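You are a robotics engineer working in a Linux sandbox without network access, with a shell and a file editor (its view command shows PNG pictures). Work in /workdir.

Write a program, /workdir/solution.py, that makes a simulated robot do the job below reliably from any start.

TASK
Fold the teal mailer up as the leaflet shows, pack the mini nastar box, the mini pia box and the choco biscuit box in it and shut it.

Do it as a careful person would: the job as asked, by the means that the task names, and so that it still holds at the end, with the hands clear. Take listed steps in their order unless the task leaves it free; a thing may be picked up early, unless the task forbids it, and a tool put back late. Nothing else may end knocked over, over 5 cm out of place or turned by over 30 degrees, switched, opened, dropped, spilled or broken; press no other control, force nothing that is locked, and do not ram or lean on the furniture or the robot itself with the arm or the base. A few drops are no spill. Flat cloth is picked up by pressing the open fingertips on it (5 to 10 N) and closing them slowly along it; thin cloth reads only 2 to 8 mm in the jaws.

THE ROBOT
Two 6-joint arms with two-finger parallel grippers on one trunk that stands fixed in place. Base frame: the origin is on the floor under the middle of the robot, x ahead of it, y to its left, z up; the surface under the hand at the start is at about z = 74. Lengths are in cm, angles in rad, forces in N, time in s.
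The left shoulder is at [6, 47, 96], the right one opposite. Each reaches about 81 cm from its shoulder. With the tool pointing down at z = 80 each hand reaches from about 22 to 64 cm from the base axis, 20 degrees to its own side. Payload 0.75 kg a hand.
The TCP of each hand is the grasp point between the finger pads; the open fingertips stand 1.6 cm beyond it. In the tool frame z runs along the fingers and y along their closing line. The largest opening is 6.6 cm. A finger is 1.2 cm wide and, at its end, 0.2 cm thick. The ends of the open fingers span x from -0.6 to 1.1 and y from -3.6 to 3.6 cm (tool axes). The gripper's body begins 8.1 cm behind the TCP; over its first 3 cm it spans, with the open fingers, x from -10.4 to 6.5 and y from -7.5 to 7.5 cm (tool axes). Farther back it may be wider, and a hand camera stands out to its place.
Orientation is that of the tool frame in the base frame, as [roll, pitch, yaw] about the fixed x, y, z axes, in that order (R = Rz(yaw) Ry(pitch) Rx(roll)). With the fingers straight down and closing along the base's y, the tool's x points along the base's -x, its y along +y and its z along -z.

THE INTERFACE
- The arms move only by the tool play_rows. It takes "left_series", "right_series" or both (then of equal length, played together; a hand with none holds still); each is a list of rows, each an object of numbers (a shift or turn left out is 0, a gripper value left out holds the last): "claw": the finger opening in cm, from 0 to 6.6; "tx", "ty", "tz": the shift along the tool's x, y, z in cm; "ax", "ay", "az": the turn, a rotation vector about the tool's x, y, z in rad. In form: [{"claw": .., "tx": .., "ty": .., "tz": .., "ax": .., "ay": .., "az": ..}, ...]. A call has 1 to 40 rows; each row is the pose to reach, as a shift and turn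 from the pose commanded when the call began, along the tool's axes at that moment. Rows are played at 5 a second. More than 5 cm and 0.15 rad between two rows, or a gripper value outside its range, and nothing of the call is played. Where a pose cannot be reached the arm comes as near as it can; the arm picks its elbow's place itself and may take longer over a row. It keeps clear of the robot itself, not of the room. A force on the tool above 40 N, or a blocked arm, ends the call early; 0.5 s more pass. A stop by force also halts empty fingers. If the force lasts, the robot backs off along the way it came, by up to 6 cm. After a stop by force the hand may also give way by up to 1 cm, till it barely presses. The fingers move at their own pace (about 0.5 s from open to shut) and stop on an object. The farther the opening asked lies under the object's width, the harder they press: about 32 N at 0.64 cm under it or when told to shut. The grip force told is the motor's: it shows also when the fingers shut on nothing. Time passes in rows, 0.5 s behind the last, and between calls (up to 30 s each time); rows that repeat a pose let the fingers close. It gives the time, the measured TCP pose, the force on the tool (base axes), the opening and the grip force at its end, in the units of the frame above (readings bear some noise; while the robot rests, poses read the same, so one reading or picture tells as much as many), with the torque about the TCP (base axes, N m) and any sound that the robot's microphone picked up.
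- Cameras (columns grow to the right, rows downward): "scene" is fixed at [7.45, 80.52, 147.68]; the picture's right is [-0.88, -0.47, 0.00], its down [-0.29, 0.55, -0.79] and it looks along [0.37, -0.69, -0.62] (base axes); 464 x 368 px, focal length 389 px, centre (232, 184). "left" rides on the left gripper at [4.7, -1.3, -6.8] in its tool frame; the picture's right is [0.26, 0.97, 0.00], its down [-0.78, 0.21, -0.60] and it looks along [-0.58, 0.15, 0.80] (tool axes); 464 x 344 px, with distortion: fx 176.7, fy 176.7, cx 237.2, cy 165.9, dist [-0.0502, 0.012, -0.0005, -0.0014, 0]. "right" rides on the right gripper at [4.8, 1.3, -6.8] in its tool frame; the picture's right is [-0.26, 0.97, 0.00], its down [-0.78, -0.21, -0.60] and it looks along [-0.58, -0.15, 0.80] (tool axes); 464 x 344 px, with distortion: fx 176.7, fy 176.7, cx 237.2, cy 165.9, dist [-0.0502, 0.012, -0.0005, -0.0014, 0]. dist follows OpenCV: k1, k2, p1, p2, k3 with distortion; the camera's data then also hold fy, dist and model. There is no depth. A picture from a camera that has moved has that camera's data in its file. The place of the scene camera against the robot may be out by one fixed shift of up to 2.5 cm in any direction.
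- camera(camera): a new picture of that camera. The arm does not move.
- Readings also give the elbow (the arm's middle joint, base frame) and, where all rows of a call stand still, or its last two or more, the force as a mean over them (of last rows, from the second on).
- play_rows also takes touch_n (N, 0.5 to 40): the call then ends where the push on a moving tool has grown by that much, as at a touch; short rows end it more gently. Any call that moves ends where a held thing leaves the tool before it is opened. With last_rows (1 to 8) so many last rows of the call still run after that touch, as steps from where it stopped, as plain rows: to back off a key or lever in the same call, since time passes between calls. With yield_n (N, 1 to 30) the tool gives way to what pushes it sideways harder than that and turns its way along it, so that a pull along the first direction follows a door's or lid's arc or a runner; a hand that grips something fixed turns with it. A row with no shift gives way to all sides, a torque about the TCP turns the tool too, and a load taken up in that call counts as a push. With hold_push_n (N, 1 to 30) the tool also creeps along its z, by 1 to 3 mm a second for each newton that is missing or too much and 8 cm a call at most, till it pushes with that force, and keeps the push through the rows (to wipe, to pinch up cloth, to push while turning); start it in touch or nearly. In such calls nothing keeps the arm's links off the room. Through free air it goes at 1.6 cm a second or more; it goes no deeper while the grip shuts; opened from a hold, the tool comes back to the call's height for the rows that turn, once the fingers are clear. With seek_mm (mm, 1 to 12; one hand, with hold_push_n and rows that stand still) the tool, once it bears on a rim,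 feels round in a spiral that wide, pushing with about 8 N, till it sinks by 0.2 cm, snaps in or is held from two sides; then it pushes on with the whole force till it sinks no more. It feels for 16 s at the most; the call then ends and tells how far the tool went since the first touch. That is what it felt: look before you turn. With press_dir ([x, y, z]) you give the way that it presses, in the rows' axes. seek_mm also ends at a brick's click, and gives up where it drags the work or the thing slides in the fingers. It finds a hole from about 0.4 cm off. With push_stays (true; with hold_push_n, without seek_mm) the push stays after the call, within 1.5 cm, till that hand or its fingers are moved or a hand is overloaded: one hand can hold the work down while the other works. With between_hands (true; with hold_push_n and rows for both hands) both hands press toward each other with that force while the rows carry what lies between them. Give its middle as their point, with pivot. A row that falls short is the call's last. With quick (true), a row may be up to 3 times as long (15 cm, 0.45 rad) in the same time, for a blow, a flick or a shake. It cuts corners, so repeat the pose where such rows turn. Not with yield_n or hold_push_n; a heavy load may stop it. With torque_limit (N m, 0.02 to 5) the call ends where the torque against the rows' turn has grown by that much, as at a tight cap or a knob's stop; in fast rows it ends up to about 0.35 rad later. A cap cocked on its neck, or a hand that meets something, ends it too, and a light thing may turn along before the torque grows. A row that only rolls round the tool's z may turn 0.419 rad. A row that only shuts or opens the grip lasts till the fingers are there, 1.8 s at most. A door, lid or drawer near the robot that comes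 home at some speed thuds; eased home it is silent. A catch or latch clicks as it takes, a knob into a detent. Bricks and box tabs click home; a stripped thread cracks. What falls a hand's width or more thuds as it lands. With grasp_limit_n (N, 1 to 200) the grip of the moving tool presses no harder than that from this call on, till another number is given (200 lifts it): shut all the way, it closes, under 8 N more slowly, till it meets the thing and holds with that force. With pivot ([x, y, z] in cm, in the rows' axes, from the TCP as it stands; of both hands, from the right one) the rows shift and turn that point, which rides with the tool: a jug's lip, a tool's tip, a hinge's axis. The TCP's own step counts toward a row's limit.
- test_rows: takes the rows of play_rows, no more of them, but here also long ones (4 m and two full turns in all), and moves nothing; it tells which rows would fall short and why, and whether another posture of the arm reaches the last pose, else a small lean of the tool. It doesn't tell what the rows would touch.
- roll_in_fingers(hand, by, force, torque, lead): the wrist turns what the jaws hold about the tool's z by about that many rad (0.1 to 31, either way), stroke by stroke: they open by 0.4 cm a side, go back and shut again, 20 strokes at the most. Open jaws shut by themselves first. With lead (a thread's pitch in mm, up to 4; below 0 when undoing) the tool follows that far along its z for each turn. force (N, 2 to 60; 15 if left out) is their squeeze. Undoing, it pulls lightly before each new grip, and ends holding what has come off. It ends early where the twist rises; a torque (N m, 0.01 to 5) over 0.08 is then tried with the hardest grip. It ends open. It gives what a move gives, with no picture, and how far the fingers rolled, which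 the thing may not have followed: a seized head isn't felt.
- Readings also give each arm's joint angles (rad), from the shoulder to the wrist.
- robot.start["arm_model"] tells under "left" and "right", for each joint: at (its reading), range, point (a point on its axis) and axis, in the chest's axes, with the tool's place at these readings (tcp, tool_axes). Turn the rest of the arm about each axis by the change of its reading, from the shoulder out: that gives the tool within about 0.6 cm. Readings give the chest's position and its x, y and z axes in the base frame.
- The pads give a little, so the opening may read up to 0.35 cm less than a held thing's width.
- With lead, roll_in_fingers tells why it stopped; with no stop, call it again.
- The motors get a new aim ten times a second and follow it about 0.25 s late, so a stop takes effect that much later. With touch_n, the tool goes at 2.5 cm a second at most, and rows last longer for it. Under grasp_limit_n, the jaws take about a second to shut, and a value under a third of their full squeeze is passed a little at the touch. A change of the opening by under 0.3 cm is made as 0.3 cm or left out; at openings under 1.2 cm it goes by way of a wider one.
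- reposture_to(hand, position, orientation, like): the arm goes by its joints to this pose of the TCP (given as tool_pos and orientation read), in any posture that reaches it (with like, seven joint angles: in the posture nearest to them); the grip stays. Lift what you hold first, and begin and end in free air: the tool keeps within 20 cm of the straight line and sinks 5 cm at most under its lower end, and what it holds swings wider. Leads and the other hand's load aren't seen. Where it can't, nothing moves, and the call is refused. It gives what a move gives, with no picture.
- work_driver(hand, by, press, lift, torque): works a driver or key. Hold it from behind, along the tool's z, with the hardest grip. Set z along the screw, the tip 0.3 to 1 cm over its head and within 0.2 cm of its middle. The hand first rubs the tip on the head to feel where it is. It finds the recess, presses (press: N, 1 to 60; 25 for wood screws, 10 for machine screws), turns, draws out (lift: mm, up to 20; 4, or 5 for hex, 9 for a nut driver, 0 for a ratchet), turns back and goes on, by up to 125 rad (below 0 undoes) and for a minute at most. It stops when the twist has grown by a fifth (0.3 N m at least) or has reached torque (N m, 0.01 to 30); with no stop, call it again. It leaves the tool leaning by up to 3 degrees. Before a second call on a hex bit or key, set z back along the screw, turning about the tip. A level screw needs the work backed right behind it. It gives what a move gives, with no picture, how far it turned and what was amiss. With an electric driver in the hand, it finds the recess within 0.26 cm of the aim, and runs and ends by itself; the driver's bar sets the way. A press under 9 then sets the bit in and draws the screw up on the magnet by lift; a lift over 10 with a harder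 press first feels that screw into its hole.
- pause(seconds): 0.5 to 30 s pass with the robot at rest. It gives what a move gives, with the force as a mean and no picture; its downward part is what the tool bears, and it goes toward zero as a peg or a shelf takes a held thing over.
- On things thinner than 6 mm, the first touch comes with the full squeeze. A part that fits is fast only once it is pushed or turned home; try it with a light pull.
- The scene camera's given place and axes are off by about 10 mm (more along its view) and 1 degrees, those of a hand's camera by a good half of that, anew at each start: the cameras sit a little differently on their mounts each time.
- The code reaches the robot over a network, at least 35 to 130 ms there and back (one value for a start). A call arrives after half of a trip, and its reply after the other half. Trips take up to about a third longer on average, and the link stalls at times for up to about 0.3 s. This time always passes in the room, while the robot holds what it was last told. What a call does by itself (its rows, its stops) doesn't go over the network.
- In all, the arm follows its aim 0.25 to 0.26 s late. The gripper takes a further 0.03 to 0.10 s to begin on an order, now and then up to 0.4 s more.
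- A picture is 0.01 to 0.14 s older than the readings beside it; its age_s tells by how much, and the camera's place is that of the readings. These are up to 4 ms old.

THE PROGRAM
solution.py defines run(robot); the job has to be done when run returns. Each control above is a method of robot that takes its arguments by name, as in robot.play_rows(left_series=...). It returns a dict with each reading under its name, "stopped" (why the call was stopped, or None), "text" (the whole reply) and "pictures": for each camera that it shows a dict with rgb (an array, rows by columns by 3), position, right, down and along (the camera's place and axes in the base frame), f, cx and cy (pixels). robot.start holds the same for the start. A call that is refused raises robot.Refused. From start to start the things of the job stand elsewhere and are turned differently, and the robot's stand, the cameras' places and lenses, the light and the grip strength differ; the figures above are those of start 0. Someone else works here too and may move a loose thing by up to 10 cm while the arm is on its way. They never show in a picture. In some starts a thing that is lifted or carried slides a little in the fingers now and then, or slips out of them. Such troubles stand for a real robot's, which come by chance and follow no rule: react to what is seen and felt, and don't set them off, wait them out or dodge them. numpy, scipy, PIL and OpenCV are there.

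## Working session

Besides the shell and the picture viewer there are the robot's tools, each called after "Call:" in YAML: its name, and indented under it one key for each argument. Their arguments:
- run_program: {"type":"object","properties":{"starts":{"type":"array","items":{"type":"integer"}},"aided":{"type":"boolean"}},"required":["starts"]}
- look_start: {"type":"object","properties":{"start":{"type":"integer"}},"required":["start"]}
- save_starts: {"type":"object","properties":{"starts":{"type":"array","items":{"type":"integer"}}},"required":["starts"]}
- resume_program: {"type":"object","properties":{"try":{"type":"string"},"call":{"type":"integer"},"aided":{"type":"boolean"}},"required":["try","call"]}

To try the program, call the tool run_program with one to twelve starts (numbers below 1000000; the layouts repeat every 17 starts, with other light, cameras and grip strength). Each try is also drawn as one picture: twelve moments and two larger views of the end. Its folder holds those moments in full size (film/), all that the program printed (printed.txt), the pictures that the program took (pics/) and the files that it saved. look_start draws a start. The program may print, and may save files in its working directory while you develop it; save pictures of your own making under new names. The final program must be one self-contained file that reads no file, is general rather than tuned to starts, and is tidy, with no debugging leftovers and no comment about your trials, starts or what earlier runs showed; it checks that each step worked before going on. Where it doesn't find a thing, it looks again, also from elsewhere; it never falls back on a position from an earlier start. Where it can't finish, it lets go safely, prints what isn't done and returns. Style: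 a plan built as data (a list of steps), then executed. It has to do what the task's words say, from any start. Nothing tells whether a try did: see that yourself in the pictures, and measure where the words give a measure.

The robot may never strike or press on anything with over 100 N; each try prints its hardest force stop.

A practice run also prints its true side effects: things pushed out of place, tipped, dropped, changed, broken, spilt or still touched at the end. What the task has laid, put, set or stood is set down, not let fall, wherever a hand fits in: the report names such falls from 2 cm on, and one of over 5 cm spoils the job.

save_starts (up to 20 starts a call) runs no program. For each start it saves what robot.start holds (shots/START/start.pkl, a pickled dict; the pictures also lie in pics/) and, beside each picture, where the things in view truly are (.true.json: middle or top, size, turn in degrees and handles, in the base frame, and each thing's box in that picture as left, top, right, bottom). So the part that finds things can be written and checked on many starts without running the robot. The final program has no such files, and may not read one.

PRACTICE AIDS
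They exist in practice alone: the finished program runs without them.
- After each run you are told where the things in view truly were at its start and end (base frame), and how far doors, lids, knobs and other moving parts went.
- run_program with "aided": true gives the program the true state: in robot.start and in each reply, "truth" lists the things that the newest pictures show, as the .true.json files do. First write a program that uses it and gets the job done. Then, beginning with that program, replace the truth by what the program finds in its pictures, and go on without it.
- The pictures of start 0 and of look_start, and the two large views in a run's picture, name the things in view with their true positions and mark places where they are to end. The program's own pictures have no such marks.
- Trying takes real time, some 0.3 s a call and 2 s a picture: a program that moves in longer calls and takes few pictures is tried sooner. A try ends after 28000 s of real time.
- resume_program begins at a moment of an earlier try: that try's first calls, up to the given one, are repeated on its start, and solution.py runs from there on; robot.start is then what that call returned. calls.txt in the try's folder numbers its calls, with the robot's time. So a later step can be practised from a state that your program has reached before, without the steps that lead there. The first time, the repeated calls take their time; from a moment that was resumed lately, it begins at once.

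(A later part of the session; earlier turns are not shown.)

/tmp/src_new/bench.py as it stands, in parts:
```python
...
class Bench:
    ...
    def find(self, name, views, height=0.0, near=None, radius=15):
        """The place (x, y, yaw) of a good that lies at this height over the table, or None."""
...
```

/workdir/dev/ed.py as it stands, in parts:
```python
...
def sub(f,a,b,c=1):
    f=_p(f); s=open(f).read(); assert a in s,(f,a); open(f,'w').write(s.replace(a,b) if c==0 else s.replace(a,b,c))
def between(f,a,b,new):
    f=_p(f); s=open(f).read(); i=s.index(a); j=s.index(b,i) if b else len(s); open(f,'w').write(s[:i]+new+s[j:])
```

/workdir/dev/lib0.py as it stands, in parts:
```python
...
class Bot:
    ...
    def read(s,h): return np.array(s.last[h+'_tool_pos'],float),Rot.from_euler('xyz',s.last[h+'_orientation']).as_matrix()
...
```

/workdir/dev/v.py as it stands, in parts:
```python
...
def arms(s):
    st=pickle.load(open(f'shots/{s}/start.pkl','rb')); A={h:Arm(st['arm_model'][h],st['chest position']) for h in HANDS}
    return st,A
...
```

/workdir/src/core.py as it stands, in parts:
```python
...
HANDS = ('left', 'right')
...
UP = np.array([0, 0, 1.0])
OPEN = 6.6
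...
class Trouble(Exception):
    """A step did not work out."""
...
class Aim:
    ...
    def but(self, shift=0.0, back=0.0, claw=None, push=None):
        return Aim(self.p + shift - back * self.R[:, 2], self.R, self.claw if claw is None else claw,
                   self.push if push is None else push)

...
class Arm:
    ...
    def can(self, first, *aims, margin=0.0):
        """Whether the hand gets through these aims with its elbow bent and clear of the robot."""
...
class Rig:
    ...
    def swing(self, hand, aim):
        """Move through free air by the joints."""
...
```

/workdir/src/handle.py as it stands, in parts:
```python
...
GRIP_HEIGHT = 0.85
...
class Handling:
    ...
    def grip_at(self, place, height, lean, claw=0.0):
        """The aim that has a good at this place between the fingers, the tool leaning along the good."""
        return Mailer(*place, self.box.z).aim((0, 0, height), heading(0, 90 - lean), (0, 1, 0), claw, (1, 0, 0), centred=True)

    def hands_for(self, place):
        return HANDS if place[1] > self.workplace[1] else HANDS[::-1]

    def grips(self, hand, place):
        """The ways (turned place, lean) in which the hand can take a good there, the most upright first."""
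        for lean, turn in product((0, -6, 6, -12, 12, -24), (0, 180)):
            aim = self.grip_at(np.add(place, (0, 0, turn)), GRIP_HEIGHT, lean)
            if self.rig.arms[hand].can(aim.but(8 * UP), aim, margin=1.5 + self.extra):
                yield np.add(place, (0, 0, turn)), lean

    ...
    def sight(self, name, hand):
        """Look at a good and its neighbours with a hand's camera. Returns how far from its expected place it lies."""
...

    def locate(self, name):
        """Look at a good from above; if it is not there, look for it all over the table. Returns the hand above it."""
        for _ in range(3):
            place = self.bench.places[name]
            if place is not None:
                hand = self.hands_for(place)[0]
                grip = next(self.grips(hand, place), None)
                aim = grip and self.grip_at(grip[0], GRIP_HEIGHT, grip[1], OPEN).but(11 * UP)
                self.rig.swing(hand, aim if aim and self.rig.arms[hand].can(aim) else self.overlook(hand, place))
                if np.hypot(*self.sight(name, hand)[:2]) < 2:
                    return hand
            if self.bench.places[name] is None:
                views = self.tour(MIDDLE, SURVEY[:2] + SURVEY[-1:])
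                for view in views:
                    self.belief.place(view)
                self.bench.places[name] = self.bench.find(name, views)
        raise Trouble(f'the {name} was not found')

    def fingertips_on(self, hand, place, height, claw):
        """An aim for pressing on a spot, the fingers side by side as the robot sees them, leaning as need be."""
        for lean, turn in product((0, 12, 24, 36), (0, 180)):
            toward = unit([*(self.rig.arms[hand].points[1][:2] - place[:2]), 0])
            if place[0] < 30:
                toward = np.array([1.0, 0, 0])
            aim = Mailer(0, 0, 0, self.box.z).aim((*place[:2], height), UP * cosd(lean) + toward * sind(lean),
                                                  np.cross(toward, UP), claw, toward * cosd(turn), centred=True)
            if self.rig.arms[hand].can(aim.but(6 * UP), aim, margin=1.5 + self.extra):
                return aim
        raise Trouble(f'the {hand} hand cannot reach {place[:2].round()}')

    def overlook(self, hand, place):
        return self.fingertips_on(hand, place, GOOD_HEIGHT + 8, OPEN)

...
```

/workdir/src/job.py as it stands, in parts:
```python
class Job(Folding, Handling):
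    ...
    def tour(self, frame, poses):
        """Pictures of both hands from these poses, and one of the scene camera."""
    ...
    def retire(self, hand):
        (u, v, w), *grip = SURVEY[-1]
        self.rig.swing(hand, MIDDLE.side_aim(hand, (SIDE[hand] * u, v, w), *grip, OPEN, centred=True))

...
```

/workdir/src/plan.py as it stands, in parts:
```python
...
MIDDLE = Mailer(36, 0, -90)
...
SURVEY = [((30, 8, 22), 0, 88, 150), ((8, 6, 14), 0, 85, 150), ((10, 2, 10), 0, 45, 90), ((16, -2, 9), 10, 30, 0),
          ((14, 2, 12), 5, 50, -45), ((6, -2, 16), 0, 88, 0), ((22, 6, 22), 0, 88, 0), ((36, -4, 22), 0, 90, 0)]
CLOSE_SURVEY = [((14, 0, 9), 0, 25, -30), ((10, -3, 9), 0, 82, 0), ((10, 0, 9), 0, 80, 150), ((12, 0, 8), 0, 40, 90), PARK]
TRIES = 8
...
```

```bash
cd /workdir && cat src/fold.py
```

```text
FRONT_GRIP = {       # angle of the front wall: the finger's distance from the hinge, lean, opening
    50: (6.2, 8, 3), 75: (5.1, 8, 3), 90: (4.9, 12, 3), 130: (5.7, 16, 3), 160: (5.7, 18, 3)}
EAR_BEND = {0: 42, 20: 34, 45: 18, 68: -5, 84: -32}     # angle of the back wall: that of the ear by which it is raised
TAB_GRIP = {         # side of the camera; the finger's distance from the hinge; angle of the tab: its v, azimuth, elevation
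    'back ear': (-1, 3.5, {-40: (8.0, 14, 30), 0: (7.5, 12, 32), 90: (7.5, 12, 30), 134: (7.95, -3, 25)}),
    'front ear': (1, 3.5, {-30: (-8.5, -25, 70), 10: (-8.0, 0, 55)}),
    'wing': (1, 5.0, {0: (16.2, 12, 15), 90: (16.4, 12, 15), 134: (16.4, 0, 15)})}
ROLL_GRIP = {        # angle of the inner wall to the outer: the finger's distance from the hinge, tilt, slack, push in and down
    62: (1.8, 24, 1.2, 3, 0), 100: (2.3, 24, 1, 4, 4), 122: (2.8, 18, 0.3, 2, 4), 145: (3.6, 8, 0, 0, 3),
    156: (5.9, -5, 0, 0, 0), 180: (5.5, -5, 0, 0, -1)}
LID_GRIP = {         # angle of the lid: the finger's u, its distance from the hinge and from the card, azimuth, elevation
    -40: (4.2, 5, 1, 14, 14), -20: (3, 7.5, 0.9, 18, 16), 20: (1, 8, 0.4, 22, 20), 70: (0, 8, 0.4, 5, 45)}
SHUT, AJAR = {'lid': 91, 'flap': 89}, [{'lid': 77, 'flap': 101}, {'lid': 60, 'flap': 112}, {'lid': 50, 'flap': 78}]
KEEP = 0.59          # part of a fold that stays after it was held for some seconds
MORE = 4             # degrees by which each new try folds farther
SPRING = 0.25        # N cm by which a wall's crease resists, for each degree of the fold


def tag(aim, angles):  #DEV
    aim.angles = angles  #DEV
    return aim  #DEV


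class Folding:
    """The moves that fold the mailer."""

    def reach(self, hand, aim, back=0.0, up=5.0):
        """Swing to a place clear of the aim and come to it in a straight line."""
        self.rig.swing(hand, aim.but(UP * up, back))
        self.rig.go(hand, aim, step=1.5)
        self.rig.learn(hand)

    def leave(self, hand, back=0.0, up=5.0):
        aim = self.rig.arms[hand].aim.but(push=(0, 0, 0))
        self.rig.go(hand, aim, aim.but(UP * up, back), step=2, rest=0)

    def hold(self, hand, u, v, azimuth=0, force=22, elevation=57, roll=90, claw=OPEN, against=(0, 0)):
        """Press the blank on the table with the fingertips, leaning against the push that is to come."""
        for ease in range(5):
            tip = (u + 0.7 * ease * SIDE[hand], v, CARD + 0.5 * cosd(elevation))
            aim = self.box.side_aim(hand, tip, azimuth - 3 * ease, max(elevation - 2 * ease, 46), roll, claw, centred=True)
            if self.rig.arms[hand].can(aim.but(9 * UP), aim.but(push=self.box.R @ [*against, -force])):
                break
        if ease: dev.log('   ease', ease)  #DEV
        self.press(hand, aim, force, against)

    def press(self, hand, aim, force, against=(0, 0)):
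        self.reach(hand, aim.but(UP), up=8)
        self.rig.go(hand, aim, aim.but(push=-UP * force), aim.but(push=self.box.R @ [*against, -force]), step=0.4, rest=2)

    def pinch(self, hand, aim, back, up, force=16):
        self.reach(hand, aim, back, up)
        self.rig.grip(hand, 0)
        self.rig.go(hand, aim.but(claw=0, push=-UP * force))

    def pinch_front(self, hand):
        """Hold the box down by its upright front wall."""
        point = folded('front', (SIDE[hand] * 3.5, -9.9, CARD / 2), self.box.angles)
        self.pinch(hand, self.box.side_aim(hand, point, 0, 55, 90, 4, centred=True), 0, 6)

    def pinch_side(self, hand):
        """Hold the box down by a finished side wall, leaning away from the lid."""
        for elevation in (60, 63, 66, 69):
            aim = self.box.aim((SIDE[hand] * 8.45, -1.7, 5.7), heading(-90, elevation), (1, 0, 0), 4, (0, 1, 0), centred=True)
            if self.rig.arms[hand].can(aim, margin=1.5):
                break
        self.pinch(hand, aim, 6, 0)

    def let_go(self, hand):
        arm = self.rig.arms[hand]
        self.rig.go(hand, arm.aim.but(push=(0, 0, 0)))
        height = arm.aim.p[2] - self.box.z
        if arm.aim.claw < 1 and height > 2:
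            self.rig.grip(hand, 4, rest=1)
        if self.locked >= {'left inner', 'right inner'}:
            self.leave(hand, back=5, up=2)
        else:
            self.leave(hand, up=10 - height)

    def pry(self, hand, panel, edge, outward, side, lens, folds, effort):
        """Raise a flat panel by its cut edge.

        One corner of a fingertip presses on the edge and lifts it a little by friction. The finger then rolls
        toward side, so that its other corner gets under the card, and carries the panel up."""
        box, rig = self.box, self.rig
        edge, outward, side = np.array([*edge, 0.05]), np.array([*outward, 0]), np.array([*side, 0])
        top = sum(folds.values())
        self.outcome = {name: KEEP * fold for name, fold in folds.items()}

        def at(corner, roll=0, twist=10, depth=0.0, push=(0, 0, 0)):
            up, along = UP * cosd(roll) + side * sind(roll), side * cosd(roll) - UP * sind(roll)
            wrist, inward = outward * cosd(83) + up * sind(83), up * cosd(83) - outward * sind(83)
            tip = corner + 0.5 * (along * cosd(twist) - inward * sind(twist)) - depth * unit(up + 0.27 * outward)
            return box.aim(tip, wrist, inward * cosd(twist) + along * sind(twist), OPEN, lens * side, push)

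        def on(angle, roll=26, twist=-10):
            angles = {name: fold * angle / top for name, fold in folds.items()}
            press, lift, depth = lookup({0: (9, 0, 0), 14: (9, 0.45, 0), 25: (5, 0.6, 0.3), 45: (0, 1, 0.8)}, angle)
            normal = panel_pose(panel, angles)[0][:, 2]
            return tag(at(folded(panel, edge, angles), roll, twist, depth, effort * lift * normal - press * outward), angles)

        hook = np.degrees(0.9 / (edge - [*PANELS[panel][1], 0]).dot(outward))
        self.reach(hand, at(edge + outward + 1.15 * UP))
        rig.go(hand, at(edge + 0.6 * outward, push=-2 * UP), at(edge, push=-9 * outward - 2 * UP), step=0.3)
        rig.go(hand, on(hook, 0, 10), on(hook, twist=10), on(hook), *map(on, span(hook, top, 6)), step=0.6)
        rig.wait(5)
        dev.peek(hand, 'pried')  #DEV
        free = [on(angle).but(box.R @ outward, push=(0, 0, 0)) for angle in span(top, KEEP * top - 8, 12)]
        rig.go(hand, *free, step=1.5)
        self.leave(hand, up=5)

    def swing_front(self, hand, top):
        """Bring one finger behind the raised edge of the front wall and swing the wall in."""
        box, rig, s = self.box, self.rig, SIDE[hand]
        start, top = box.angles['front'], top + MORE * self.extra
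        self.outcome = {'front': KEEP * top, 'left front ear': -15, 'right front ear': -15}

        def on(angle, gap=0.0, load=1.0):
            radius, lean, claw = lookup(FRONT_GRIP, angle)
            R = panel_pose('front', {'front': angle})[0]
            gap += 0.1 + 1.2 * max(0, sind(75 - angle))
            tip = folded('front', (s * 3, -WALL_V - radius, -gap), {'front': angle})
            tip[2] = max(tip[2], 0.5)
            push = R[:, 2] * load * SPRING * max(0, min(angle, 2.4 * (angle - start))) / radius
            wrist = np.array([s * 0.12, -sind(lean), cosd(lean)])
            push[2] = min(push[2], 0)
            return tag(box.aim(tip, wrist, (0, 1, 0), claw, (s, 0, 0), push), {'front': max(angle, box.angles['front'])})

        first = on(start, 0.5)
        self.reach(hand, first.but(box.R @ [0, -1.8, 0]), up=5)
        dev.peek(hand, 'under')  #DEV
        rig.go(hand, first, *map(on, span(start, top, 8)))
        rig.dwell(hand)
        dev.peek(hand, 'up')  #DEV
        box.angles.update(self.outcome)  #DEV
        rig.go(hand, *[on(a, load=0) for a in span(top, top * KEEP - 18, 10)], step=1.5)
        self.leave(hand, up=5)

    def raise_back(self, hand, top):
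        """Take the raised ear, swing the back wall up by it and leave the ear in line with the wall."""
        box, rig, ear = self.box, self.rig, hand + ' back ear'
        start, v = box.angles['back'], 10.2
        self.outcome = {'back': KEEP * top, ear: 0}

        def on(wall, claw=0.0, load=0.0, bend=None):
            bend = np.interp(wall, list(EAR_BEND), list(EAR_BEND.values())) if bend is None else bend
            push = panel_pose('back', {'back': wall})[0][:, 2] * load * SPRING * min(wall, 2.4 * (wall - start)) / (v - WALL_V)
            return self.pinched(hand, ear, (EAR_U + 1.7, v), 18, -1, {'back': wall, ear: bend}, claw, push)

        self.scoop(hand, ear, (12.86, v + 0.6), on(start))
        dev.peek(hand, 'held')  #DEV
        rig.go(hand, *[on(a, load=1) for a in span(start, top, 6)])
        rig.wait(4)
        dev.peek(hand, 'up')  #DEV
        rest = KEEP * top + 5
        rig.go(hand, *[on(top + f * (rest - top), bend=np.interp(f, [0, 0.5, 1], [-32, 0, 6])) for f in span(0, 1, 0.15)])
        rig.grip(hand, 3.5, rest=1)
        self.leave(hand, back=8, up=0)

    def scoop(self, hand, panel, edge, aim):
        """Slip one finger under the raised edge of a panel and shut the fingers on it at the aim."""
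        box, s = self.box, SIDE[hand]
        above, out = aim.R[:, 1] * np.sign(aim.R[2, 1]), box.R @ [s, 0, 0]
        tip = box.world(folded(panel, (s * edge[0], edge[1], 0), box.angles)) + 1.7 * aim.R[:, 2] - 0.8 * above
        under = Aim([*tip[:2], max(tip[2], box.z + 0.7)] + 2.5 * above, aim.R, 5)
        self.reach(hand, under.but(3 * out + 0.9 * UP))
        self.rig.go(hand, under.but(2.4 * out), under, aim.but(claw=1.5), step=0.6)
        dev.peek(hand, 'under')  #DEV
        self.rig.grip(hand, 0)

    def pinched(self, hand, panel, point, rise, lens, angles, claw=0.0, push=(0, 0, 0)):
        """The aim that has the point of a panel between the fingertips, the wrist in the panel's plane."""
        angles = {**self.box.angles, **angles}
        u, along, normal = panel_pose(panel, angles)[0].T
        wrist = SIDE[hand] * u * cosd(rise) + along * sind(rise)
        middle = folded(panel, (SIDE[hand] * point[0], point[1], CARD / 2), angles)
        return tag(self.box.aim(middle, wrist, normal, claw, lens * along, push, centred=True), angles)

    def crease_back(self, hand, top, lid):
        """Take the lid by its edge, bend it back and with it fold the back wall far over."""
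        box, rig = self.box, self.rig
        start, first, top = box.angles['back'], box.angles['lid'], top + MORE * self.extra
        self.outcome = {'back': KEEP * top, 'lid': KEEP * lid + 3, 'left back ear': -36, 'right back ear': -36}

        def on(wall, bend, claw=0.0, load=0.0):
            moment = SPRING * (min(wall, 2.4 * (wall - start)) + min(-bend, 2.4 * (first - bend)))
            down = np.interp(wall, [start, max(start + 10, 85), 156], [0, 6, 11])
            push = np.array([0, -max(0, moment / WALL_H + down * cosd(wall)) / max(sind(wall), 0.7), -down])
            return self.pinched(hand, 'lid', (6.5, LID_V + 3), 15, -1, {'back': wall, 'lid': bend}, claw, load * push)

        self.reach(hand, on(start, first, 5), back=10, up=0)
        rig.grip(hand, 0)
        dev.peek(hand, 'held')  #DEV
        rig.go(hand, *[on(a, np.interp(a, [100, top - 5], [first, lid]), load=1) for a in span(start, top, 6)])
        rig.dwell(hand)
        dev.peek(hand, 'over')  #DEV
        rig.go(hand, *[on(top + f * (97 - top), lid + f * (self.outcome['lid'] - lid)) for f in span(0, 1, 0.1)])
        rig.grip(hand, 4, rest=1)
        self.leave(hand, back=10, up=0)

    def crease_tab(self, hand, kind, top):
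        """Fold an ear or a wing in and squeeze it toward the panel it hangs on, the other finger behind that."""
        box, rig, s, panel = self.box, self.rig, SIDE[hand], f'{hand} {kind}'
        parent, (hinge, _) = PANELS[panel][:2]
        lens, lever, grips = TAB_GRIP[kind]
        leaning = box.angles[parent], 100 + MORE * self.extra if parent == 'back' else box.angles[parent]

        def on(angle, reach, force=0.0, gap=0.0):
            v, azimuth, elevation = lookup(grips, angle)
            slack = 0.56 * gap + np.interp(angle, [98, 110], [0.9, 0])
            angles = {**box.angles, panel: angle, parent: np.interp(angle, [90, 134], leaning)}
            behind = -panel_pose(parent, angles)[0][:, 2]
            tip = folded(panel, (hinge + s * reach, v, -gap), angles)
            claw = (folded(parent, (0, v, 0), angles) - tip) @ behind + slack
            push = force * panel_pose(panel, {**angles, panel: min(angle, 85)})[0][:, 2]
            return tag(box.aim(tip, heading(azimuth, elevation) * [s, 1, 1], behind, max(claw, 0), UP * lens, push), {panel: max(angle, box.angles[panel])})

        start, top = min(box.angles[panel], 70), top + MORE * self.extra
        self.outcome = {panel: KEEP * top, parent: box.angles[parent] + (parent != 'front')}
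        first = on(start, min(lever - 0.2, 4), gap=2.0)
        self.rig.swing(hand, first.but(UP, back=7))
        rig.go(hand, tag(first, None), step=1.5)
        levers = [min(lever, 4), lever]
        rig.go(hand, *[on(a, np.interp(a, [10, 50], levers), force=np.clip((a - start) / 6, 0, 4)) for a in span(start, 90, 9)],
               on(98, lever, force=4), on(110, lever, force=4), on(134, max(lever, 4.4), force=3), on(140, lever / 2 + 2.25))
        dev.peek(hand, 'in')  #DEV
        rig.go(hand, on(top, 3.3), rest=3)
        rig.wait(5)
        dev.peek(hand, 'down')  #DEV
        box.angles.update(self.outcome)  #DEV
        rig.go(hand, *[on(a, 3.3) for a in span(top, top * KEEP - 20, 12)])
        self.leave(hand, back=7, up=1)

    def raise_side(self, hand):
        """Take the side wall by its raised end and stand it up."""
        box, rig, v = self.box, self.rig, -2.5
        outer, top, inner = (f'{hand} {part}' for part in ('outer', 'top', 'inner'))
        start, first = box.angles[outer], box.angles[top] + box.angles[inner]
        self.outcome = {outer: KEEP * 90, top: 5, inner: 18}

        def on(wall):
            bend = np.interp(wall, [start, start + 20, 90], [max(first, 42 - start), 30, 12])
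            return self.pinched(hand, inner, (END_U - 1.8, v), 0, -1, {outer: wall, top: bend / 4, inner: bend * 3 / 4})

        self.scoop(hand, inner, (END_U, v), on(start))
        rig.go(hand, *map(on, span(start, 91, 6)))
        rig.wait(5)
        dev.peek(hand, 'up')  #DEV
        box.angles.update(self.outcome)  #DEV
        rig.go(hand, *map(on, span(91, KEEP * 90, 8)))
        rig.grip(hand, 3.5, rest=1)
        self.leave(hand, back=4, up=0)

    def roll_side(self, hand):
        """One finger keeps the outer wall up while the other rolls the inner wall over and down until its tab clicks in.

        That finger begins near the top, or else only one of the two creases there would give."""
        box, rig, s = self.box, self.rig, SIDE[hand]
        outer, top, inner = (f'{hand} {part}' for part in ('outer', 'top', 'inner'))
        clicks, wall, start = rig.clicks, box.angles[outer], box.angles[top] + box.angles[inner]
        self.outcome, self.otherwise = {outer: 90, top: 90, inner: 90}, [{outer: 52, top: 54, inner: 62}]

        def on(angle, wall=90):
            reach, tilt, slack, inward, down = lookup(ROLL_GRIP, angle)
            point, upper = (s * (INNER_U + reach), -0.4, 0), min(0.6 * angle, 85)
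            angles = {outer: wall, top: upper, inner: angle - upper}
            claw = (SIDE_U + 0.15 + slack - s * folded(inner, point, {**angles, outer: 90})[0]) / cosd(tilt)
            tilt += 90 - wall
            across, wrist = (s * cosd(tilt), 0, -sind(tilt)), (s * sind(tilt), -sind(12), cosd(tilt))
            return tag(box.aim(folded(inner, point, angles), wrist, across, claw, (0, -1, 0), (-s * inward, 0, -down)), angles)

        if start < 70:
            start = 62
            self.reach(hand, on(start).but(box.R @ [14 * s, 0, 0], push=(0, 0, 0)), up=3)
            rig.go(hand, on(start))
        else:
            start = np.clip(start, 115, 140)
            self.reach(hand, on(start, wall).but(back=0.5, claw=OPEN, push=(0, 0, 0)), back=7, up=0)
            dev.peek(hand, 'astride')  #DEV
            rig.go(hand, *[on(start, a) for a in span(min(wall, 89), 90, 6)])
        rig.go(hand, *map(on, span(start, 145, 6)))
        rig.wait(4)
        dev.peek(hand, 'dwelt')  #DEV
        rig.go(hand, on(150), on(156))
        dev.peek(hand, 'rolled')  #DEV
        aim = on(180).but(claw=0)
        rig.go(hand, aim, rest=5, grasp_limit_n=200)
        dev.peek(hand, 'squeezed')  #DEV
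        for squeeze in (4, 7, 11):
            rig.go(hand, aim, rest=4, grasp_limit_n=squeeze)
            rig.go(hand, aim.but(-0.6 * UP, push=-(4 + 2 * squeeze) * UP), rest=4)
            dev.peek(hand, 'pulled')  #DEV
            if rig.clicks > clicks:
                break
            rig.go(hand, aim.but(-UP, claw=1.5), rest=2)
            rig.go(hand, aim.but(0.6 * UP, claw=1.5), aim.but(claw=1.5))
        rig.go(hand, rig.arms[hand].aim.but(push=(0, 0, 0)))
        box.angles.update(self.outcome)  #DEV
        rig.grip(hand, 3)
        self.leave(hand, up=9)
        self.flatten_side(hand, 18 if rig.clicks > clicks else 28)

    def flatten_side(self, hand, force):
        """Press the top of a rolled side wall flat with one finger, the other one behind the wall."""
        rig, out = self.rig, self.box.R @ [SIDE[hand], 0, 0]
        behind, on_top = (self.box.side_aim(hand, (SIDE[hand] * 8.9, -0.4, 4), 0, 18, 0, claw) for claw in (5.5, 3.2))
        self.reach(hand, behind.but(8 * out), up=7)
        rig.go(hand, behind)
        dev.peek(hand, 'behind')  #DEV
        rig.go(hand, on_top, on_top.but(push=-force * UP), rest=15)
        dev.peek(hand, 'flat')  #DEV
        rig.go(hand, on_top, behind, behind.but(8 * out))

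    def end_is_up(self, hand):
        return folded(hand + ' inner', (SIDE[hand] * END_U, 0, 0), self.box.angles)[2] > 1.4

    def is_locked(self, hand):
        return hand + ' inner' in self.locked

    def hold_side(self, hand):
        """Hold the box down by the top of a side wall.

        The lower finger first nudges the box along, so that the upper one bears on the wall and yet clears the lid's wing."""
        rig, out = self.rig, self.box.R @ [SIDE[hand], 0, 0]
        aim = self.box.side_aim(hand, (SIDE[hand] * 7.8, -1.2, 5.4), 0, 18, 0, 2.3)
        self.reach(hand, aim.but(3.5 * out + UP), up=7)
        rig.go(hand, aim.but(UP), aim, aim.but(push=-22 * UP), step=0.4, rest=2)
        self.box.pose[:2] -= out[:2]

    def crease_flap(self, hand, top):
        """Take the tuck flap by its side edge, raise the lid by it if that leans far over, and roll it toward the lid."""
        box, rig = self.box, self.rig

        def on(lid, flap, claw=0.0):
            return self.pinched(hand, 'flap', (5.7, FLAP_V + 3.5), 0, 1, {'lid': lid, 'flap': flap}, claw)

        first, start, top = box.angles['lid'], box.angles['flap'], top + MORE * self.extra
        lid, rest = min(first, -15), min(first, 15)
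        self.outcome = {'lid': rest, 'flap': KEEP * top}
        self.reach(hand, on(first, start, 4.5), back=7, up=0)
        rig.grip(hand, 0)
        dev.peek(hand, 'held')  #DEV
        rig.go(hand, *[on(a, start) for a in span(first, lid, 5)], *[on(lid, a) for a in span(start, top, 6)])
        rig.wait(5)
        dev.peek(hand, 'over')  #DEV
        box.angles.update(self.outcome)  #DEV
        rig.go(hand, *[on(lid, a) for a in span(top, KEEP * top, 8)], *[on(a, KEEP * top) for a in span(lid, rest, 5)])
        rig.grip(hand, 2.5, rest=1)
        self.leave(hand, back=10, up=0)

    def tip_lid(self, hand, top):
        """Push the lid forward from behind until it stays leaning over the box."""
        box, rig, s = self.box, self.rig, SIDE[hand]

        def on(angle, gap=0.0):
            angles = {**box.angles, 'lid': angle}
            u, lever, width, *grip = lookup(LID_GRIP, angle)
            tip = folded('lid', (s * u, LID_V + lever, -gap - width), angles)
            push = panel_pose('lid', angles)[0][:, 2] * max(0, SPRING * angle / lever) * (gap == 0)
            return tag(box.side_aim(hand, tip, *grip, 0, 0, push), {'lid': max(angle, box.angles['lid'])})

        start, top = box.angles['lid'], top + MORE * self.extra
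        self.outcome = {'lid': 0.48 * top}
        self.reach(hand, on(start, 1.5), back=7, up=0)
        rig.go(hand, *map(on, span(start, top, 6)))
        rig.wait(5)
        dev.peek(hand, 'over')  #DEV
        box.angles.update(self.outcome)  #DEV
        rig.go(hand, *map(on, span(top, KEEP * top - 5, 8)), on(KEEP * top - 5, 1.5))
        self.leave(hand, back=7, up=0)

    def tuck(self, hand):
        """Straddle the ridge of lid and flap, squeeze the flap in and steer it down behind the front wall."""
        box, rig, s = self.box, self.rig, SIDE[hand]
        reach, lid, flap = 3.6, box.angles['lid'], box.angles['flap']

        def on(lid, flap, push=0.0):
            angles = {**box.angles, 'lid': lid, 'flap': flap}
            on_lid = folded('lid', (s, FLAP_V - reach, -0.05), angles)
            across = folded('flap', (s, FLAP_V + reach, -0.05), angles) - on_lid
            wrist = unit(np.cross(across, (1, 0, 0))) + [lean * s, 0, 0]
            return tag(box.aim(on_lid, wrist, across, np.linalg.norm(across), (s, 0, 0), -push * UP), angles)

        for lean in (0.3, 0.4, 0.5, 0.65, 0.8):
            if rig.arms[hand].can(on(lid, flap).but(3 * UP, back=1), on(lid, flap)):
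                break
        dev.log('   lean', lean)  #DEV
        self.outcome, self.otherwise = SHUT, AJAR
        self.reach(hand, on(lid, flap).but(back=1, claw=OPEN), up=3)
        rig.go(hand, on(lid, flap).but(claw=OPEN))
        rig.trim(hand)
        dev.peek(hand, 'above')  #DEV
        rig.go(hand, *[on(lid, a) for a in span(flap, 126, 6)], rest=3)
        dev.peek(hand, 'bent')  #DEV
        rig.go(hand, *[on(a, 126, push=2) for a in span(lid, 54, 3)], rest=2)
        dev.peek(hand, 'in')  #DEV
        box.angles.update(self.outcome)  #DEV
        rig.go(hand, on(56, 116, 3), on(59, 104, 3), self.on_lid(hand, 63, 4), step=0.5)
        self.lower_lid(hand, 63)

    def on_lid(self, hand, angle, push):
        s = SIDE[hand]
        tip = folded('lid', (s, FLAP_V - 3.6, -0.05), {**self.box.angles, 'lid': angle})
        return self.box.aim(tip, (0.3 * s, np.interp(angle, [55, 90], [-0.35, -0.15]), 1), (0, -1, 0), 6, (s, 0, 0), -push * UP)

    def lower_lid(self, hand, start):
        self.rig.go(hand, *[self.on_lid(hand, a, 6) for a in span(min(start, 89), 90, 14)], step=0.5)
        dev.peek(hand, 'down')  #DEV
        self.rig.go(hand, self.on_lid(hand, 90, 18), rest=4)
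        dev.peek(hand, 'pressed')  #DEV
        self.rig.wait(4)
        self.leave(hand, up=8)

    def press_lid(self, hand):
        """Press the lid home, its flap being in the box."""
        start = self.box.angles['lid']
        self.outcome, self.otherwise = SHUT, AJAR
        self.reach(hand, self.on_lid(hand, start, 0).but(UP), up=4)
        self.lower_lid(hand, start)
```

```bash
cd /workdir && cat dev/ed.py dev/final.py dev/build.sh dev/dr.sh dev/drall.sh dev/ret.sh dev/lid.sh; ls runs | tail -20
```

```text
def _p(f): return f if '.' in f else f'/workdir/src/{f}.py'
def sub(f,a,b,c=1):
    f=_p(f); s=open(f).read(); assert a in s,(f,a); open(f,'w').write(s.replace(a,b) if c==0 else s.replace(a,b,c))
def between(f,a,b,new):
    f=_p(f); s=open(f).read(); i=s.index(a); j=s.index(b,i) if b else len(s); open(f,'w').write(s[:i]+new+s[j:])
"""builds the self-contained solution.py"""
import ast,re,sys
HEAD='''"""Fold the teal mailer up, pack the three small boxes in it and shut it.

PLAN lists the tasks. Each step of a task names a move, the hold of the other hand and a goal; after every move the
cameras measure the mailer's place and folds, and the move is repeated until its goal is reached.
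Lengths are in cm, forces in N, and angles other than the joints' in degrees.
"""
'''
s=''.join(open(f'/workdir/src/{n}.py').read() for n in 'core model vision track bench fold handle plan job'.split())
s=''.join(l for l in s.splitlines(True) if '#DEV' not in l)
while True:
    calls=[n for n in ast.walk(ast.parse(s)) if isinstance(n,ast.Call) and getattr(n.func,'id','')=='tag']
    if not calls: break
    n=calls[0]; s=s.replace(ast.get_source_segment(s,n),ast.get_source_segment(s,n.args[0]),1)
s=HEAD+re.sub(r'\n{4,}','\n\n\n',s)
assert 'dev' not in s
open(sys.argv[1] if len(sys.argv)>1 else '/workdir/solution.py','w').write(s)
T=ast.parse(s); names=[n.name for n in ast.walk(T) if isinstance(n,(ast.FunctionDef,ast.ClassDef))]+[t.id for n in T.body if isinstance(n,ast.Assign) for t in ast.walk(n.targets[0]) if isinstance(t,ast.Name)]+[a.asname or a.name for n in T.body if isinstance(n,(ast.Import,ast.ImportFrom)) for a in n.names]
print('unused',[n for n in set(names) if len(re.findall(r'\b'+n+r'\b',s))<2],'lines',s.count('\n'),'long',sum(len(l)>130 for l in s.split('\n')))
for f in ast.walk(T):
    if isinstance(f,ast.FunctionDef):
        st={n.id for n in ast.walk(f) if isinstance(n,ast.Name) and isinstance(n.ctx,ast.Store)}|{a.arg for a in f.args.args}; ld={n.id for n in ast.walk(f) if isinstance(n,ast.Name) and isinstance(n.ctx,ast.Load)}
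        if st-ld-{'_','self'}: print(' ',f.name,st-ld-{'_','self'})
#!/bin/bash
# build.sh "<RESUME>" "<UNTIL>" "<more settings>"
cd /workdir
{ echo "import sys; sys.path.insert(0,'/workdir/dev'); import dev, types"; cat src/{core,model,vision,track,bench,fold,handle,plan,job}.py; echo "dev.RESUME=${1:-None}; dev.UNTIL=${2:-None}; ${3:-pass}"; echo "dev.M=types.SimpleNamespace(**globals())"; } > solution.py
#!/bin/bash
cd /workdir; python3 dev/dry.py | grep -v -E '^   (width|good|dwell)' | awk '/^- /{h=$0;next}{if(h!=""){print h;h=""};print}' | awk '{k=$0; gsub(/[-0-9.@ ]/,"",k)} k!=p{print} {p=k}' | cut -c1-150
#!/bin/bash
cd /workdir; export OMP_NUM_THREADS=1 OPENBLAS_NUM_THREADS=1
echo ${@:-$(seq 0 16)} | tr ' ' '\n' | xargs -P2 -I{} sh -c 'S={} D=_{} TH=0.3 python3 dev/dry.py > /tmp/dr_{}.txt 2>&1'
for s in ${@:-$(seq 0 16)}; do echo "#$s $(grep -E '^workplace' /tmp/dr_$s.txt | tr -s ' ') carries $(grep -c carry /tmp/dr_$s.txt) drags $(grep -c 'None drag' /tmp/dr_$s.txt) $(grep -E 'TROUBLE|Error|dry time' /tmp/dr_$s.txt| tr '\n' ' ' | cut -c1-120)"; grep CLOSE /tmp/dr_$s.txt | grep -v 'inner:0' | cut -c1-110; done
#!/bin/bash
# ret.sh run : retries and troubles
for d in /workdir/runs/${1}_start*; do echo "#${d##*start}" $(grep -E '^- .* [1-7]$' $d/log.txt | grep -v -E "^- .*\} [0-9.]+ *$" | awk '{k=substr($2,1,1)"."$3($3=="pry"||$3=="crease_tab"||$3=="pack"?"-"$4"-"$5:""); sub(/-\(.*/,"",k); c[k]++} END{for(k in c) printf "%s:%d ",k,c[k]}') "nofit:$(grep -c 'no fit' $d/log.txt)" "drags:$(grep -c '^   drag' $d/log.txt)"; grep -E 'RECOVER|REFUSED|STOP|out of reach' $d/log.txt | grep -v -E '^[0-9]+ [lr] \[-?[78]\.[0-9] -0.4|stopped in row.*\]$' | sed 's/  */ /g' | cut -c1-210 | awk '!s[$0]++' | head -${2:-3}; done
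#!/bin/bash
for d in /workdir/runs/$1_*; do echo "# ${d: -8}"; awk '/== shut the lid/{f=1} f' $d/log.txt | grep -E '^(-|  see|  peek|   REC|[0-9]+ l \[-[78]\.. -1\.2 6\.5\].* 2[0-9] w)' | sed -E 's/ !?([lr][a-z]+e|[lr][wiot]|back|front)=-?[0-9]+//g; s/  */ /g' | cut -c1-100; done
070_start75
070_start76
070_start77
070_start78
070_start80
070_start81
071_start81
072_start81
073_start81
074_start81
075_start100
075_start101
075_start102
075_start103
075_start104
075_start105
076_start101
076_start102
076_start103
076_start104
```

```bash
cd /workdir && python3 - <<'E'
exec(open('dev/ed.py').read())
between('handle','    def locate(self, name):','    def fingertips_on','''    def sightings(self, name):
        """Where a good may lie: where it was last seen, then wherever it shows as the hands look over the table."""
        if self.bench.places[name] is not None:
            yield self.bench.places[name]
        for pose in SEARCH * 2:
            for view in self.tour(MIDDLE, [pose]):
                self.belief.place(view)
                place = self.bench.find(name, [view])
                if place is not None:
                    dev.log('   RECOVER found', name, pose, view.hand, place)  #DEV
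                    for hand in HANDS:
                        self.retire(hand)
                    yield place

    def locate(self, name):
        """Find a good and look at it from above. Returns the hand above it."""
        places = self.bench.places
        for place in self.sightings(name):
            places[name] = place
            for _ in range(3):
                hand = self.hands_for(places[name])[0]
                grip = next(self.grips(hand, places[name]), None)
                aim = grip and self.grip_at(grip[0], GRIP_HEIGHT, grip[1], OPEN).but(11 * UP)
                self.rig.swing(hand, aim if aim and self.rig.arms[hand].can(aim) else self.overlook(hand, places[name]))
                if np.hypot(*self.sight(name, hand)[:2]) < 2:
                    return hand
                if places[name] is None:
                    break
                if self.hands_for(places[name])[0] != hand:
                    self.retire(hand)
        raise Trouble(f'the {name} was not found')

''')
sub('plan','CLOSE_SURVEY =','''SEARCH = [SURVEY[-1], ((22, 6, 24), 0, 88, 0), ((40, 10, 22), 0, 88, 40), ((22, -2, 24), 0, 88, 90), ((34, 8, 22), 0, 88, 150)]
CLOSE_SURVEY =''')
E
dev/build.sh; time dev/dr.sh | tail -60
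```

```text
The mailer is folded, packed and shut.
- None survey 
workplace [ 37.3  -1.  -90. ] [ 37.3  -1.  -90. ]
- None clear_away 
   places [ 22.4  25.3 104. ] [ 34.4 -26.7 109. ] [  61.8  -10.9 -160. ]
   carry right [ 61.8 -10.9  20. ] -24 (array([ 58., -28.,  90.]), 0.95) 180
   places [ 22.4  25.3 104. ] [ 34.4 -26.7 109. ] [  61.8  -10.9 -160. ]
   carry right [ 34.4 -26.7 109. ] 0 (array([ 34., -40., 120.]), 0.95) 0
   places [ 22.4  25.3 104. ] [ 34.4 -26.7 109. ] [ 58. -28.  90.]
   carry left [ 28.4   35.69 104.  ] 0 (array([28., 36.,  0.]), 0.95) 180
   places [ 28.4   35.69 104.  ] [ 34. -40. 120.] [ 58. -28.  90.]
- None drag 
   drag {'left': (-13, 0, 0.55), 'right': (20, 0, 0.55)} 11 [ 37.3  -1.  -90. ]
- right crease_tab back ear 158 
   CLOSE r [5.5 3.1 2.9] 22 body-right outer:0.4@20
- left crease_tab back ear 158 
   CLOSE l [-5.5  3.1  2.9] 22 body-left outer:0.4@20
- left roll_side 
   CLOSE l [-8.5 -0.4  2. ] 7 body-left inner:0.1@2
   CLOSE l [-8.5 -0.4  1.4] 9 body-left inner:0.0@0 body-lid:0.5@4
   CLOSE l [-8.5 -0.4  1. ] 7 body-lid:0.3@4 body-left inner:0.1@0 body-left wing:0.5@4
   CLOSE l [-8.5 -0.4  2. ] 4 body-left inner:0.1@0
   CLOSE l [-8.5 -0.4  1.4] 11 body-left inner:0.1@0 body-lid:0.5@6
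   CLOSE l [-8.5 -0.4  1. ] 9 body-lid:0.3@6 body-left inner:0.1@0 body-left wing:0.5@6
   CLOSE l [-8.5 -0.4  2. ] 4 body-left inner:0.1@0
   CLOSE l [-8.5 -0.4  1.4] 13 body-left inner:0.1@2 body-lid:0.5@8
   CLOSE l [-8.5 -0.4  1. ] 11 body-lid:0.3@8 body-left inner:0.1@0 body-left wing:0.5@8
   CLOSE l [-8.5 -0.4  2. ] 4 body-left inner:0.1@0
- right roll_side 
   CLOSE r [ 8.5 -0.4  2. ] 7 body-right inner:0.1@2
   CLOSE r [ 8.5 -0.4  1.4] 9 body-right inner:0.1@0 body-lid:0.5@4
   CLOSE r [ 8.5 -0.4  1. ] 7 body-lid:0.3@4 body-right inner:0.1@0 body-right wing:0.4@4
   CLOSE r [ 8.5 -0.4  2. ] 4 body-right inner:0.1@2
   CLOSE r [ 8.5 -0.4  1.4] 11 body-right inner:0.0@4 body-lid:0.5@6
   CLOSE r [ 8.5 -0.4  1. ] 9 body-lid:0.3@6 body-right inner:0.1@0 body-right wing:0.4@6
   CLOSE r [ 8.5 -0.4  2. ] 4 body-right inner:0.1@2
   CLOSE r [ 8.5 -0.4  1.4] 13 body-right inner:0.0@6 body-lid:0.5@8
   CLOSE r [ 8.5 -0.4  1. ] 11 body-lid:0.3@8 body-right inner:0.1@0 body-right wing:0.4@8
   CLOSE r [ 8.5 -0.4  2. ] 4 body-right inner:0.1@2
- None pack mini nastar box 
   places [28. 36.  0.] [ 34. -40. 120.] [ 58. -28.  90.]
   carry left [ 28.  36. 180.] 0 (array([ 37.3,  -1. , -90. ]), 2.45) 0
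   places [28. 36.  0.] [ 34. -40. 120.] [ 58. -28.  90.]
- None pack mini pia box 
   places None [ 34. -40. 120.] [ 58. -28.  90.]
   carry right [ 34. -40. 120.] 0 (array([ 37.3,  -1. , -90. ]), 2.95) 180
   places None [ 34. -40. 120.] [ 58. -28.  90.]
- None pack choco biscuit box 
   places None None [ 58. -28.  90.]
   carry right [ 58. -28.  90.] 0 (array([ 37.3,  -1. , -90. ]), 4.55) 180
   places None None [ 58. -28.  90.]
- right crease_flap 140 
   CLOSE r [ 5.7 12.7 17.8] 6 other-left outer:0.5@0 other-left top:0.5@0 other-left inner:0.5@0
- right crease_tab wing 158 
   CLOSE r [ 4.4  6.3 11.8] 17 other-left outer:0.5@0 other-left top:0.5@0 other-left inner:0.5@0
- left crease_tab wing 158 
   CLOSE l [-4.4  6.2 11.8] 17 other-right inner:0.5@0
- right tuck 
   lean 0.3
 dry time 1337.5000000000055
real	0m39.382s
user	0m39.543s
sys	0m0.172s
```

```bash
cd /workdir && cat dev/cn.sh dev/e2.sh dev/lg.sh dev/exp.sh; dev/cn.sh 076_start101; grep -n -i 'choco' runs/076_start101/log.txt | cut -c1-150 | head -20
```

```text
#!/bin/bash
# call numbers of the checkpoints of a run
d=$(ls -d /workdir/runs/* | grep "/${1:-}" | tail -1)
python3 - "$d" <<'P'
import sys,re
d=sys.argv[1]; calls=[]
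for l in open(d+'/calls.txt'):
    m=re.match(r'\s*(\d+)\D+?([\d.]+) s',l)
    if m: calls.append((int(m[1]),float(m[2]),l))
out=[]
for l in open(d+'/log.txt'):
    if l.startswith('=='):
        n,t=l[3:].rsplit(' at ',1); c=[k for k,s,_ in calls if abs(s-float(t))<.11]
        if c:
            k=c[0]
            while any(a==k+1 and 'camera' in b for a,_,b in calls): k+=1
            out.append(f'{n}:{k}')
print(d.split('/')[-1],' | '.join(out))
P
#!/bin/bash
# e2.sh run start from lines drop-regex
/workdir/dev/ev.sh $1 $2 "$3" ${4:-60} 400 | sed -E "s/ (${5:-[lr][fb]e|[lr][ito]})=-?[0-9]+//g; s/ peek / /" | cut -c1-${6:-130}
#!/bin/bash
# lg.sh run start t0 t1 : all lines between two clocks
d=$(ls -d /workdir/runs/${1}_start${2}); awk -v a=$3 -v b=${4:-99999} '/^[0-9]+ [lr] /{t=$1} t>=a&&t<=b' $d/log.txt | sed 's/  */ /g; s/\[ /[/g' | cut -c1-${5:-200}
#!/bin/bash
# exp.sh RUN_dir checkpoint file : solution.py that restores the checkpoint, settles and runs file's experiment(job)
cd /workdir; dev/build.sh None None "dev.PEEK=True; dev.DEC=1"
cat $3 >> solution.py
cat >> solution.py <<P

def run(robot):
    job = Job(robot); dev.restore('$1', '$2'); job.rig.wait(0.5)
    try: experiment(job)
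    finally: dev.save()
P
076_start101 find the things:3 | make room:42 | lay the blank square and measure it:165 | keep the room free:229 | raise the front wall:229 | stand the back wall up:243 | stand the front wall up:304 | bring the box within easy reach:318 | fold the right back ear in:318 | fold the right front ear in:336 | fold the left back ear in:345 | fold the left front ear in:364 | roll the left side wall over the ears:373 | roll the right side wall over the ears:412 | pack the mini nastar box:461 | pack the mini pia box:522 | pack the choco biscuit box:585 | fold the tuck flap:727 | fold the right wing in:743 | fold the left wing in:752 | shut the lid:771 | end:808
27:   workplace [ 37.3  -1.  -90. ] [ 37.3  -1.  -90. ] {'mini nastar box': array([39.05, 32.36, 77.91]), 'mini pia box': array([ 39.58, -28.89, 116.6
32:   good choco bis [ 60.62 -22.08  97.53] fill 0.86 [60.6, -21.9, 74.8] -82.0 0
38:   good choco bis [ 60.62 -22.03  97.85] fill 0.86 [60.6, -21.9, 74.8] -82.0 0
73:   good choco bis [ 57.92 -28.04  89.38] fill 0.83 [57.9, -28.0, 74.8] -90.0 0
610:== pack the choco biscuit box at 1240.6
611:- None pack choco biscuit box 
613:   good choco bis [ 57.84 -28.08  89.49] fill 0.81 [57.9, -28.0, 74.8] -90.0 0
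618:   good choco bis None fill 0.81 [55.6, -20.4, 74.8] -89.0 0
620:   RECOVER the choco biscuit box has been moved
630:- None pack choco biscuit box 1
632:   good choco bis None fill 0.81 [55.6, -20.4, 74.8] -89.0 0
659:   RECOVER the choco biscuit box was not found
669:- None pack choco biscuit box 2
671:   good choco bis None fill 0.81
683:   good choco bis [ 55.62 -20.51  90.4 ] fill 0.82 [55.6, -20.4, 74.8] -89.0 0
688:   good choco bis [ 55.62 -20.5   90.3 ] fill 0.83 [55.6, -20.4, 74.8] -89.0 0
734:   good choco bis [37.02 -1.22 91.84] fill 0.76 [36.9, -1.3, 78.3] -88.0 0
```

```bash
cd /workdir && dev/build.sh "('076_start101','pack the choco biscuit box')" None pass; tail -3 solution.py
```

```text
    dev.finish(job)  #DEV
dev.RESUME=('076_start101','pack the choco biscuit box'); dev.UNTIL=None; pass
dev.M=types.SimpleNamespace(**globals())
```

Call:
resume_program:
  try: "076_start101"
  call: 585
  aided: true

```text
start 101: the program ran to its end; ended at 1569 s after 163 calls; force stops 0; side effects: none; picture: runs/077_start101/film.png
truly, at the start (base frame, cm): teal mailer middle [35.6, 1.4, 74.1], turned -67.0 degrees; mini nastar box middle [38.8, 32.4, 74.8], turned 78.0 degrees; teal mailer inside top [36.0, 1.5, 74.3], turned -67.0 degrees; mini pia box middle [39.6, -28.8, 74.8], turned 117.0 degrees; choco biscuit box middle [60.6, -21.9, 74.8], turned -82.0 degrees; teal mailer right front ear middle [32.1, -11.7, 74.1], turned to -0.0 degrees (shut 90.0, open 0.0); teal mailer right outer wall middle [40.5, -10.1, 74.1], turned to -0.0 degrees (shut 90.0, open 0.0); teal mailer right wall top middle [42.1, -13.8, 74.1], turned to 0.0 degrees (shut 90.0, open 0.0); teal mailer right inner wall middle [43.6, -17.3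, 74.1], turned to 0.0 degrees (shut 90.0, open 0.0); teal mailer front wall middle [27.8, -2.0, 74.1], turned to -0.0 degrees (shut 90.0, open 0.0); teal mailer left outer wall middle [30.7, 12.9, 74.1], turned to -0.0 degrees (shut 90.0, open 0.0); teal mailer left wall top middle [29.1, 16.5, 74.1], turned to 0.0 degrees (shut 90.0, open 0.0); teal mailer left back ear middle [39.1, 14.5, 74.1], turned to 0.0 degrees (shut 90.0, open 0.0); teal mailer right back ear middle [47.5, -5.1, 74.1], turned to 0.0 degrees (shut 90.0, open 0.0); teal mailer left inner wall middle [27.6, 20.1, 74.1], turned to 0.0 degrees (shut 90.0, open 0.0); teal mailer left front ear middle [23.7, 7.9, 74.1], turned to -0.0 degrees (shut 90.0, open 0.0)
truly, at the end (base frame, cm): teal mailer middle [37.8, -2.5, 74.1], turned -87.0 degrees; mini nastar box middle [37.8, -2.1, 75.1], turned 94.0 degrees; mini pia box middle [38.0, -2.9, 76.7], turned 93.0 degrees; choco biscuit box middle [37.8, -2.2, 78.3], turned -87.0 degrees; teal mailer right wall top middle [38.3, -11.0, 81.4], turned to 93.5 degrees (shut 90.0, open 0.0); teal mailer left wall top middle [37.3, 6.0, 81.4], turned to 94.1 degrees (shut 90.0, open 0.0); teal mailer right outer wall middle [38.3, -11.3, 77.8], turned to 89.6 degrees (shut 90.0, open 0.0); teal mailer left outer wall middle [37.3, 6.4, 77.8], turned to 89.7 degrees (shut 90.0, open 0.0); teal mailer right inner wall middle [38.2, -10.6, 77.8], turned to 86.0 degrees (shut 90.0, open 0.0); teal mailer right lid wing middle [38.5, -9.8, 78.6], turned to 97.2 degrees (shut 90.0, open 0.0); teal mailer left inner wall middle [37.3, 5.7, 77.8], turned to 85.3 degrees (shut 90.0, open 0.0); teal mailer left lid wing middle [37.6, 4.9, 78.6], turned to 97.1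 degrees (shut 90.0, open 0.0); teal mailer lid middle [37.8, -2.5, 81.3], turned to 91.3 degrees (shut 90.0, open 0.0); teal mailer tuck flap middle [33.1, -2.7, 77.8], turned to 88.3 degrees (shut 90.0, open 0.0); teal mailer front wall middle [32.8, -2.7, 77.8], turned to 89.3 degrees (shut 90.0, open 0.0); teal mailer back wall middle [42.6, -2.2, 77.8], turned to 91.0 degrees (shut 90.0, open 0.0)
truly, parts that move: teal mailer right front ear turns from 90 (shut) to 0 (open) degrees: -0 at the start, -28.3 to 161.8 on the way, 89.4 at the end; teal mailer right outer wall turns from 90 (shut) to 0 (open) degrees: -0 at the start, -0 to 90.4 on the way, 89.6 at the end; teal mailer right wall top turns from 90 (shut) to 0 (open) degrees: 0 at the start, -0.1 to 99.2 on the way, 93.5 at the end; teal mailer right inner wall turns from 90 (shut) to 0 (open) degrees: 0 at the start, 0 to 110 on the way, 86 at the end; teal mailer front wall turns from 90 (shut) to 0 (open) degrees: -0 at the start, -0 to 148.8 on the way, 89.3 at the end; teal mailer left outer wall turns from 90 (shut) to 0 (open) degrees: -0 at the start, -0.1 to 90.4 on the way, 89.7 at the end; teal mailer left wall top turns from 90 (shut) to 0 (open) degrees: 0 at the start, -0.1 to 98.8 on the way, 94.1 at the end; teal mailer left back ear turns from 90 (shut) to 0 (open) degrees: 0 at the start, -72.3 to 158.5 on the way, 89.4 at the end
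In the move pack, the choco biscuit box has been moved.
The mailer is folded, packed and shut.
```

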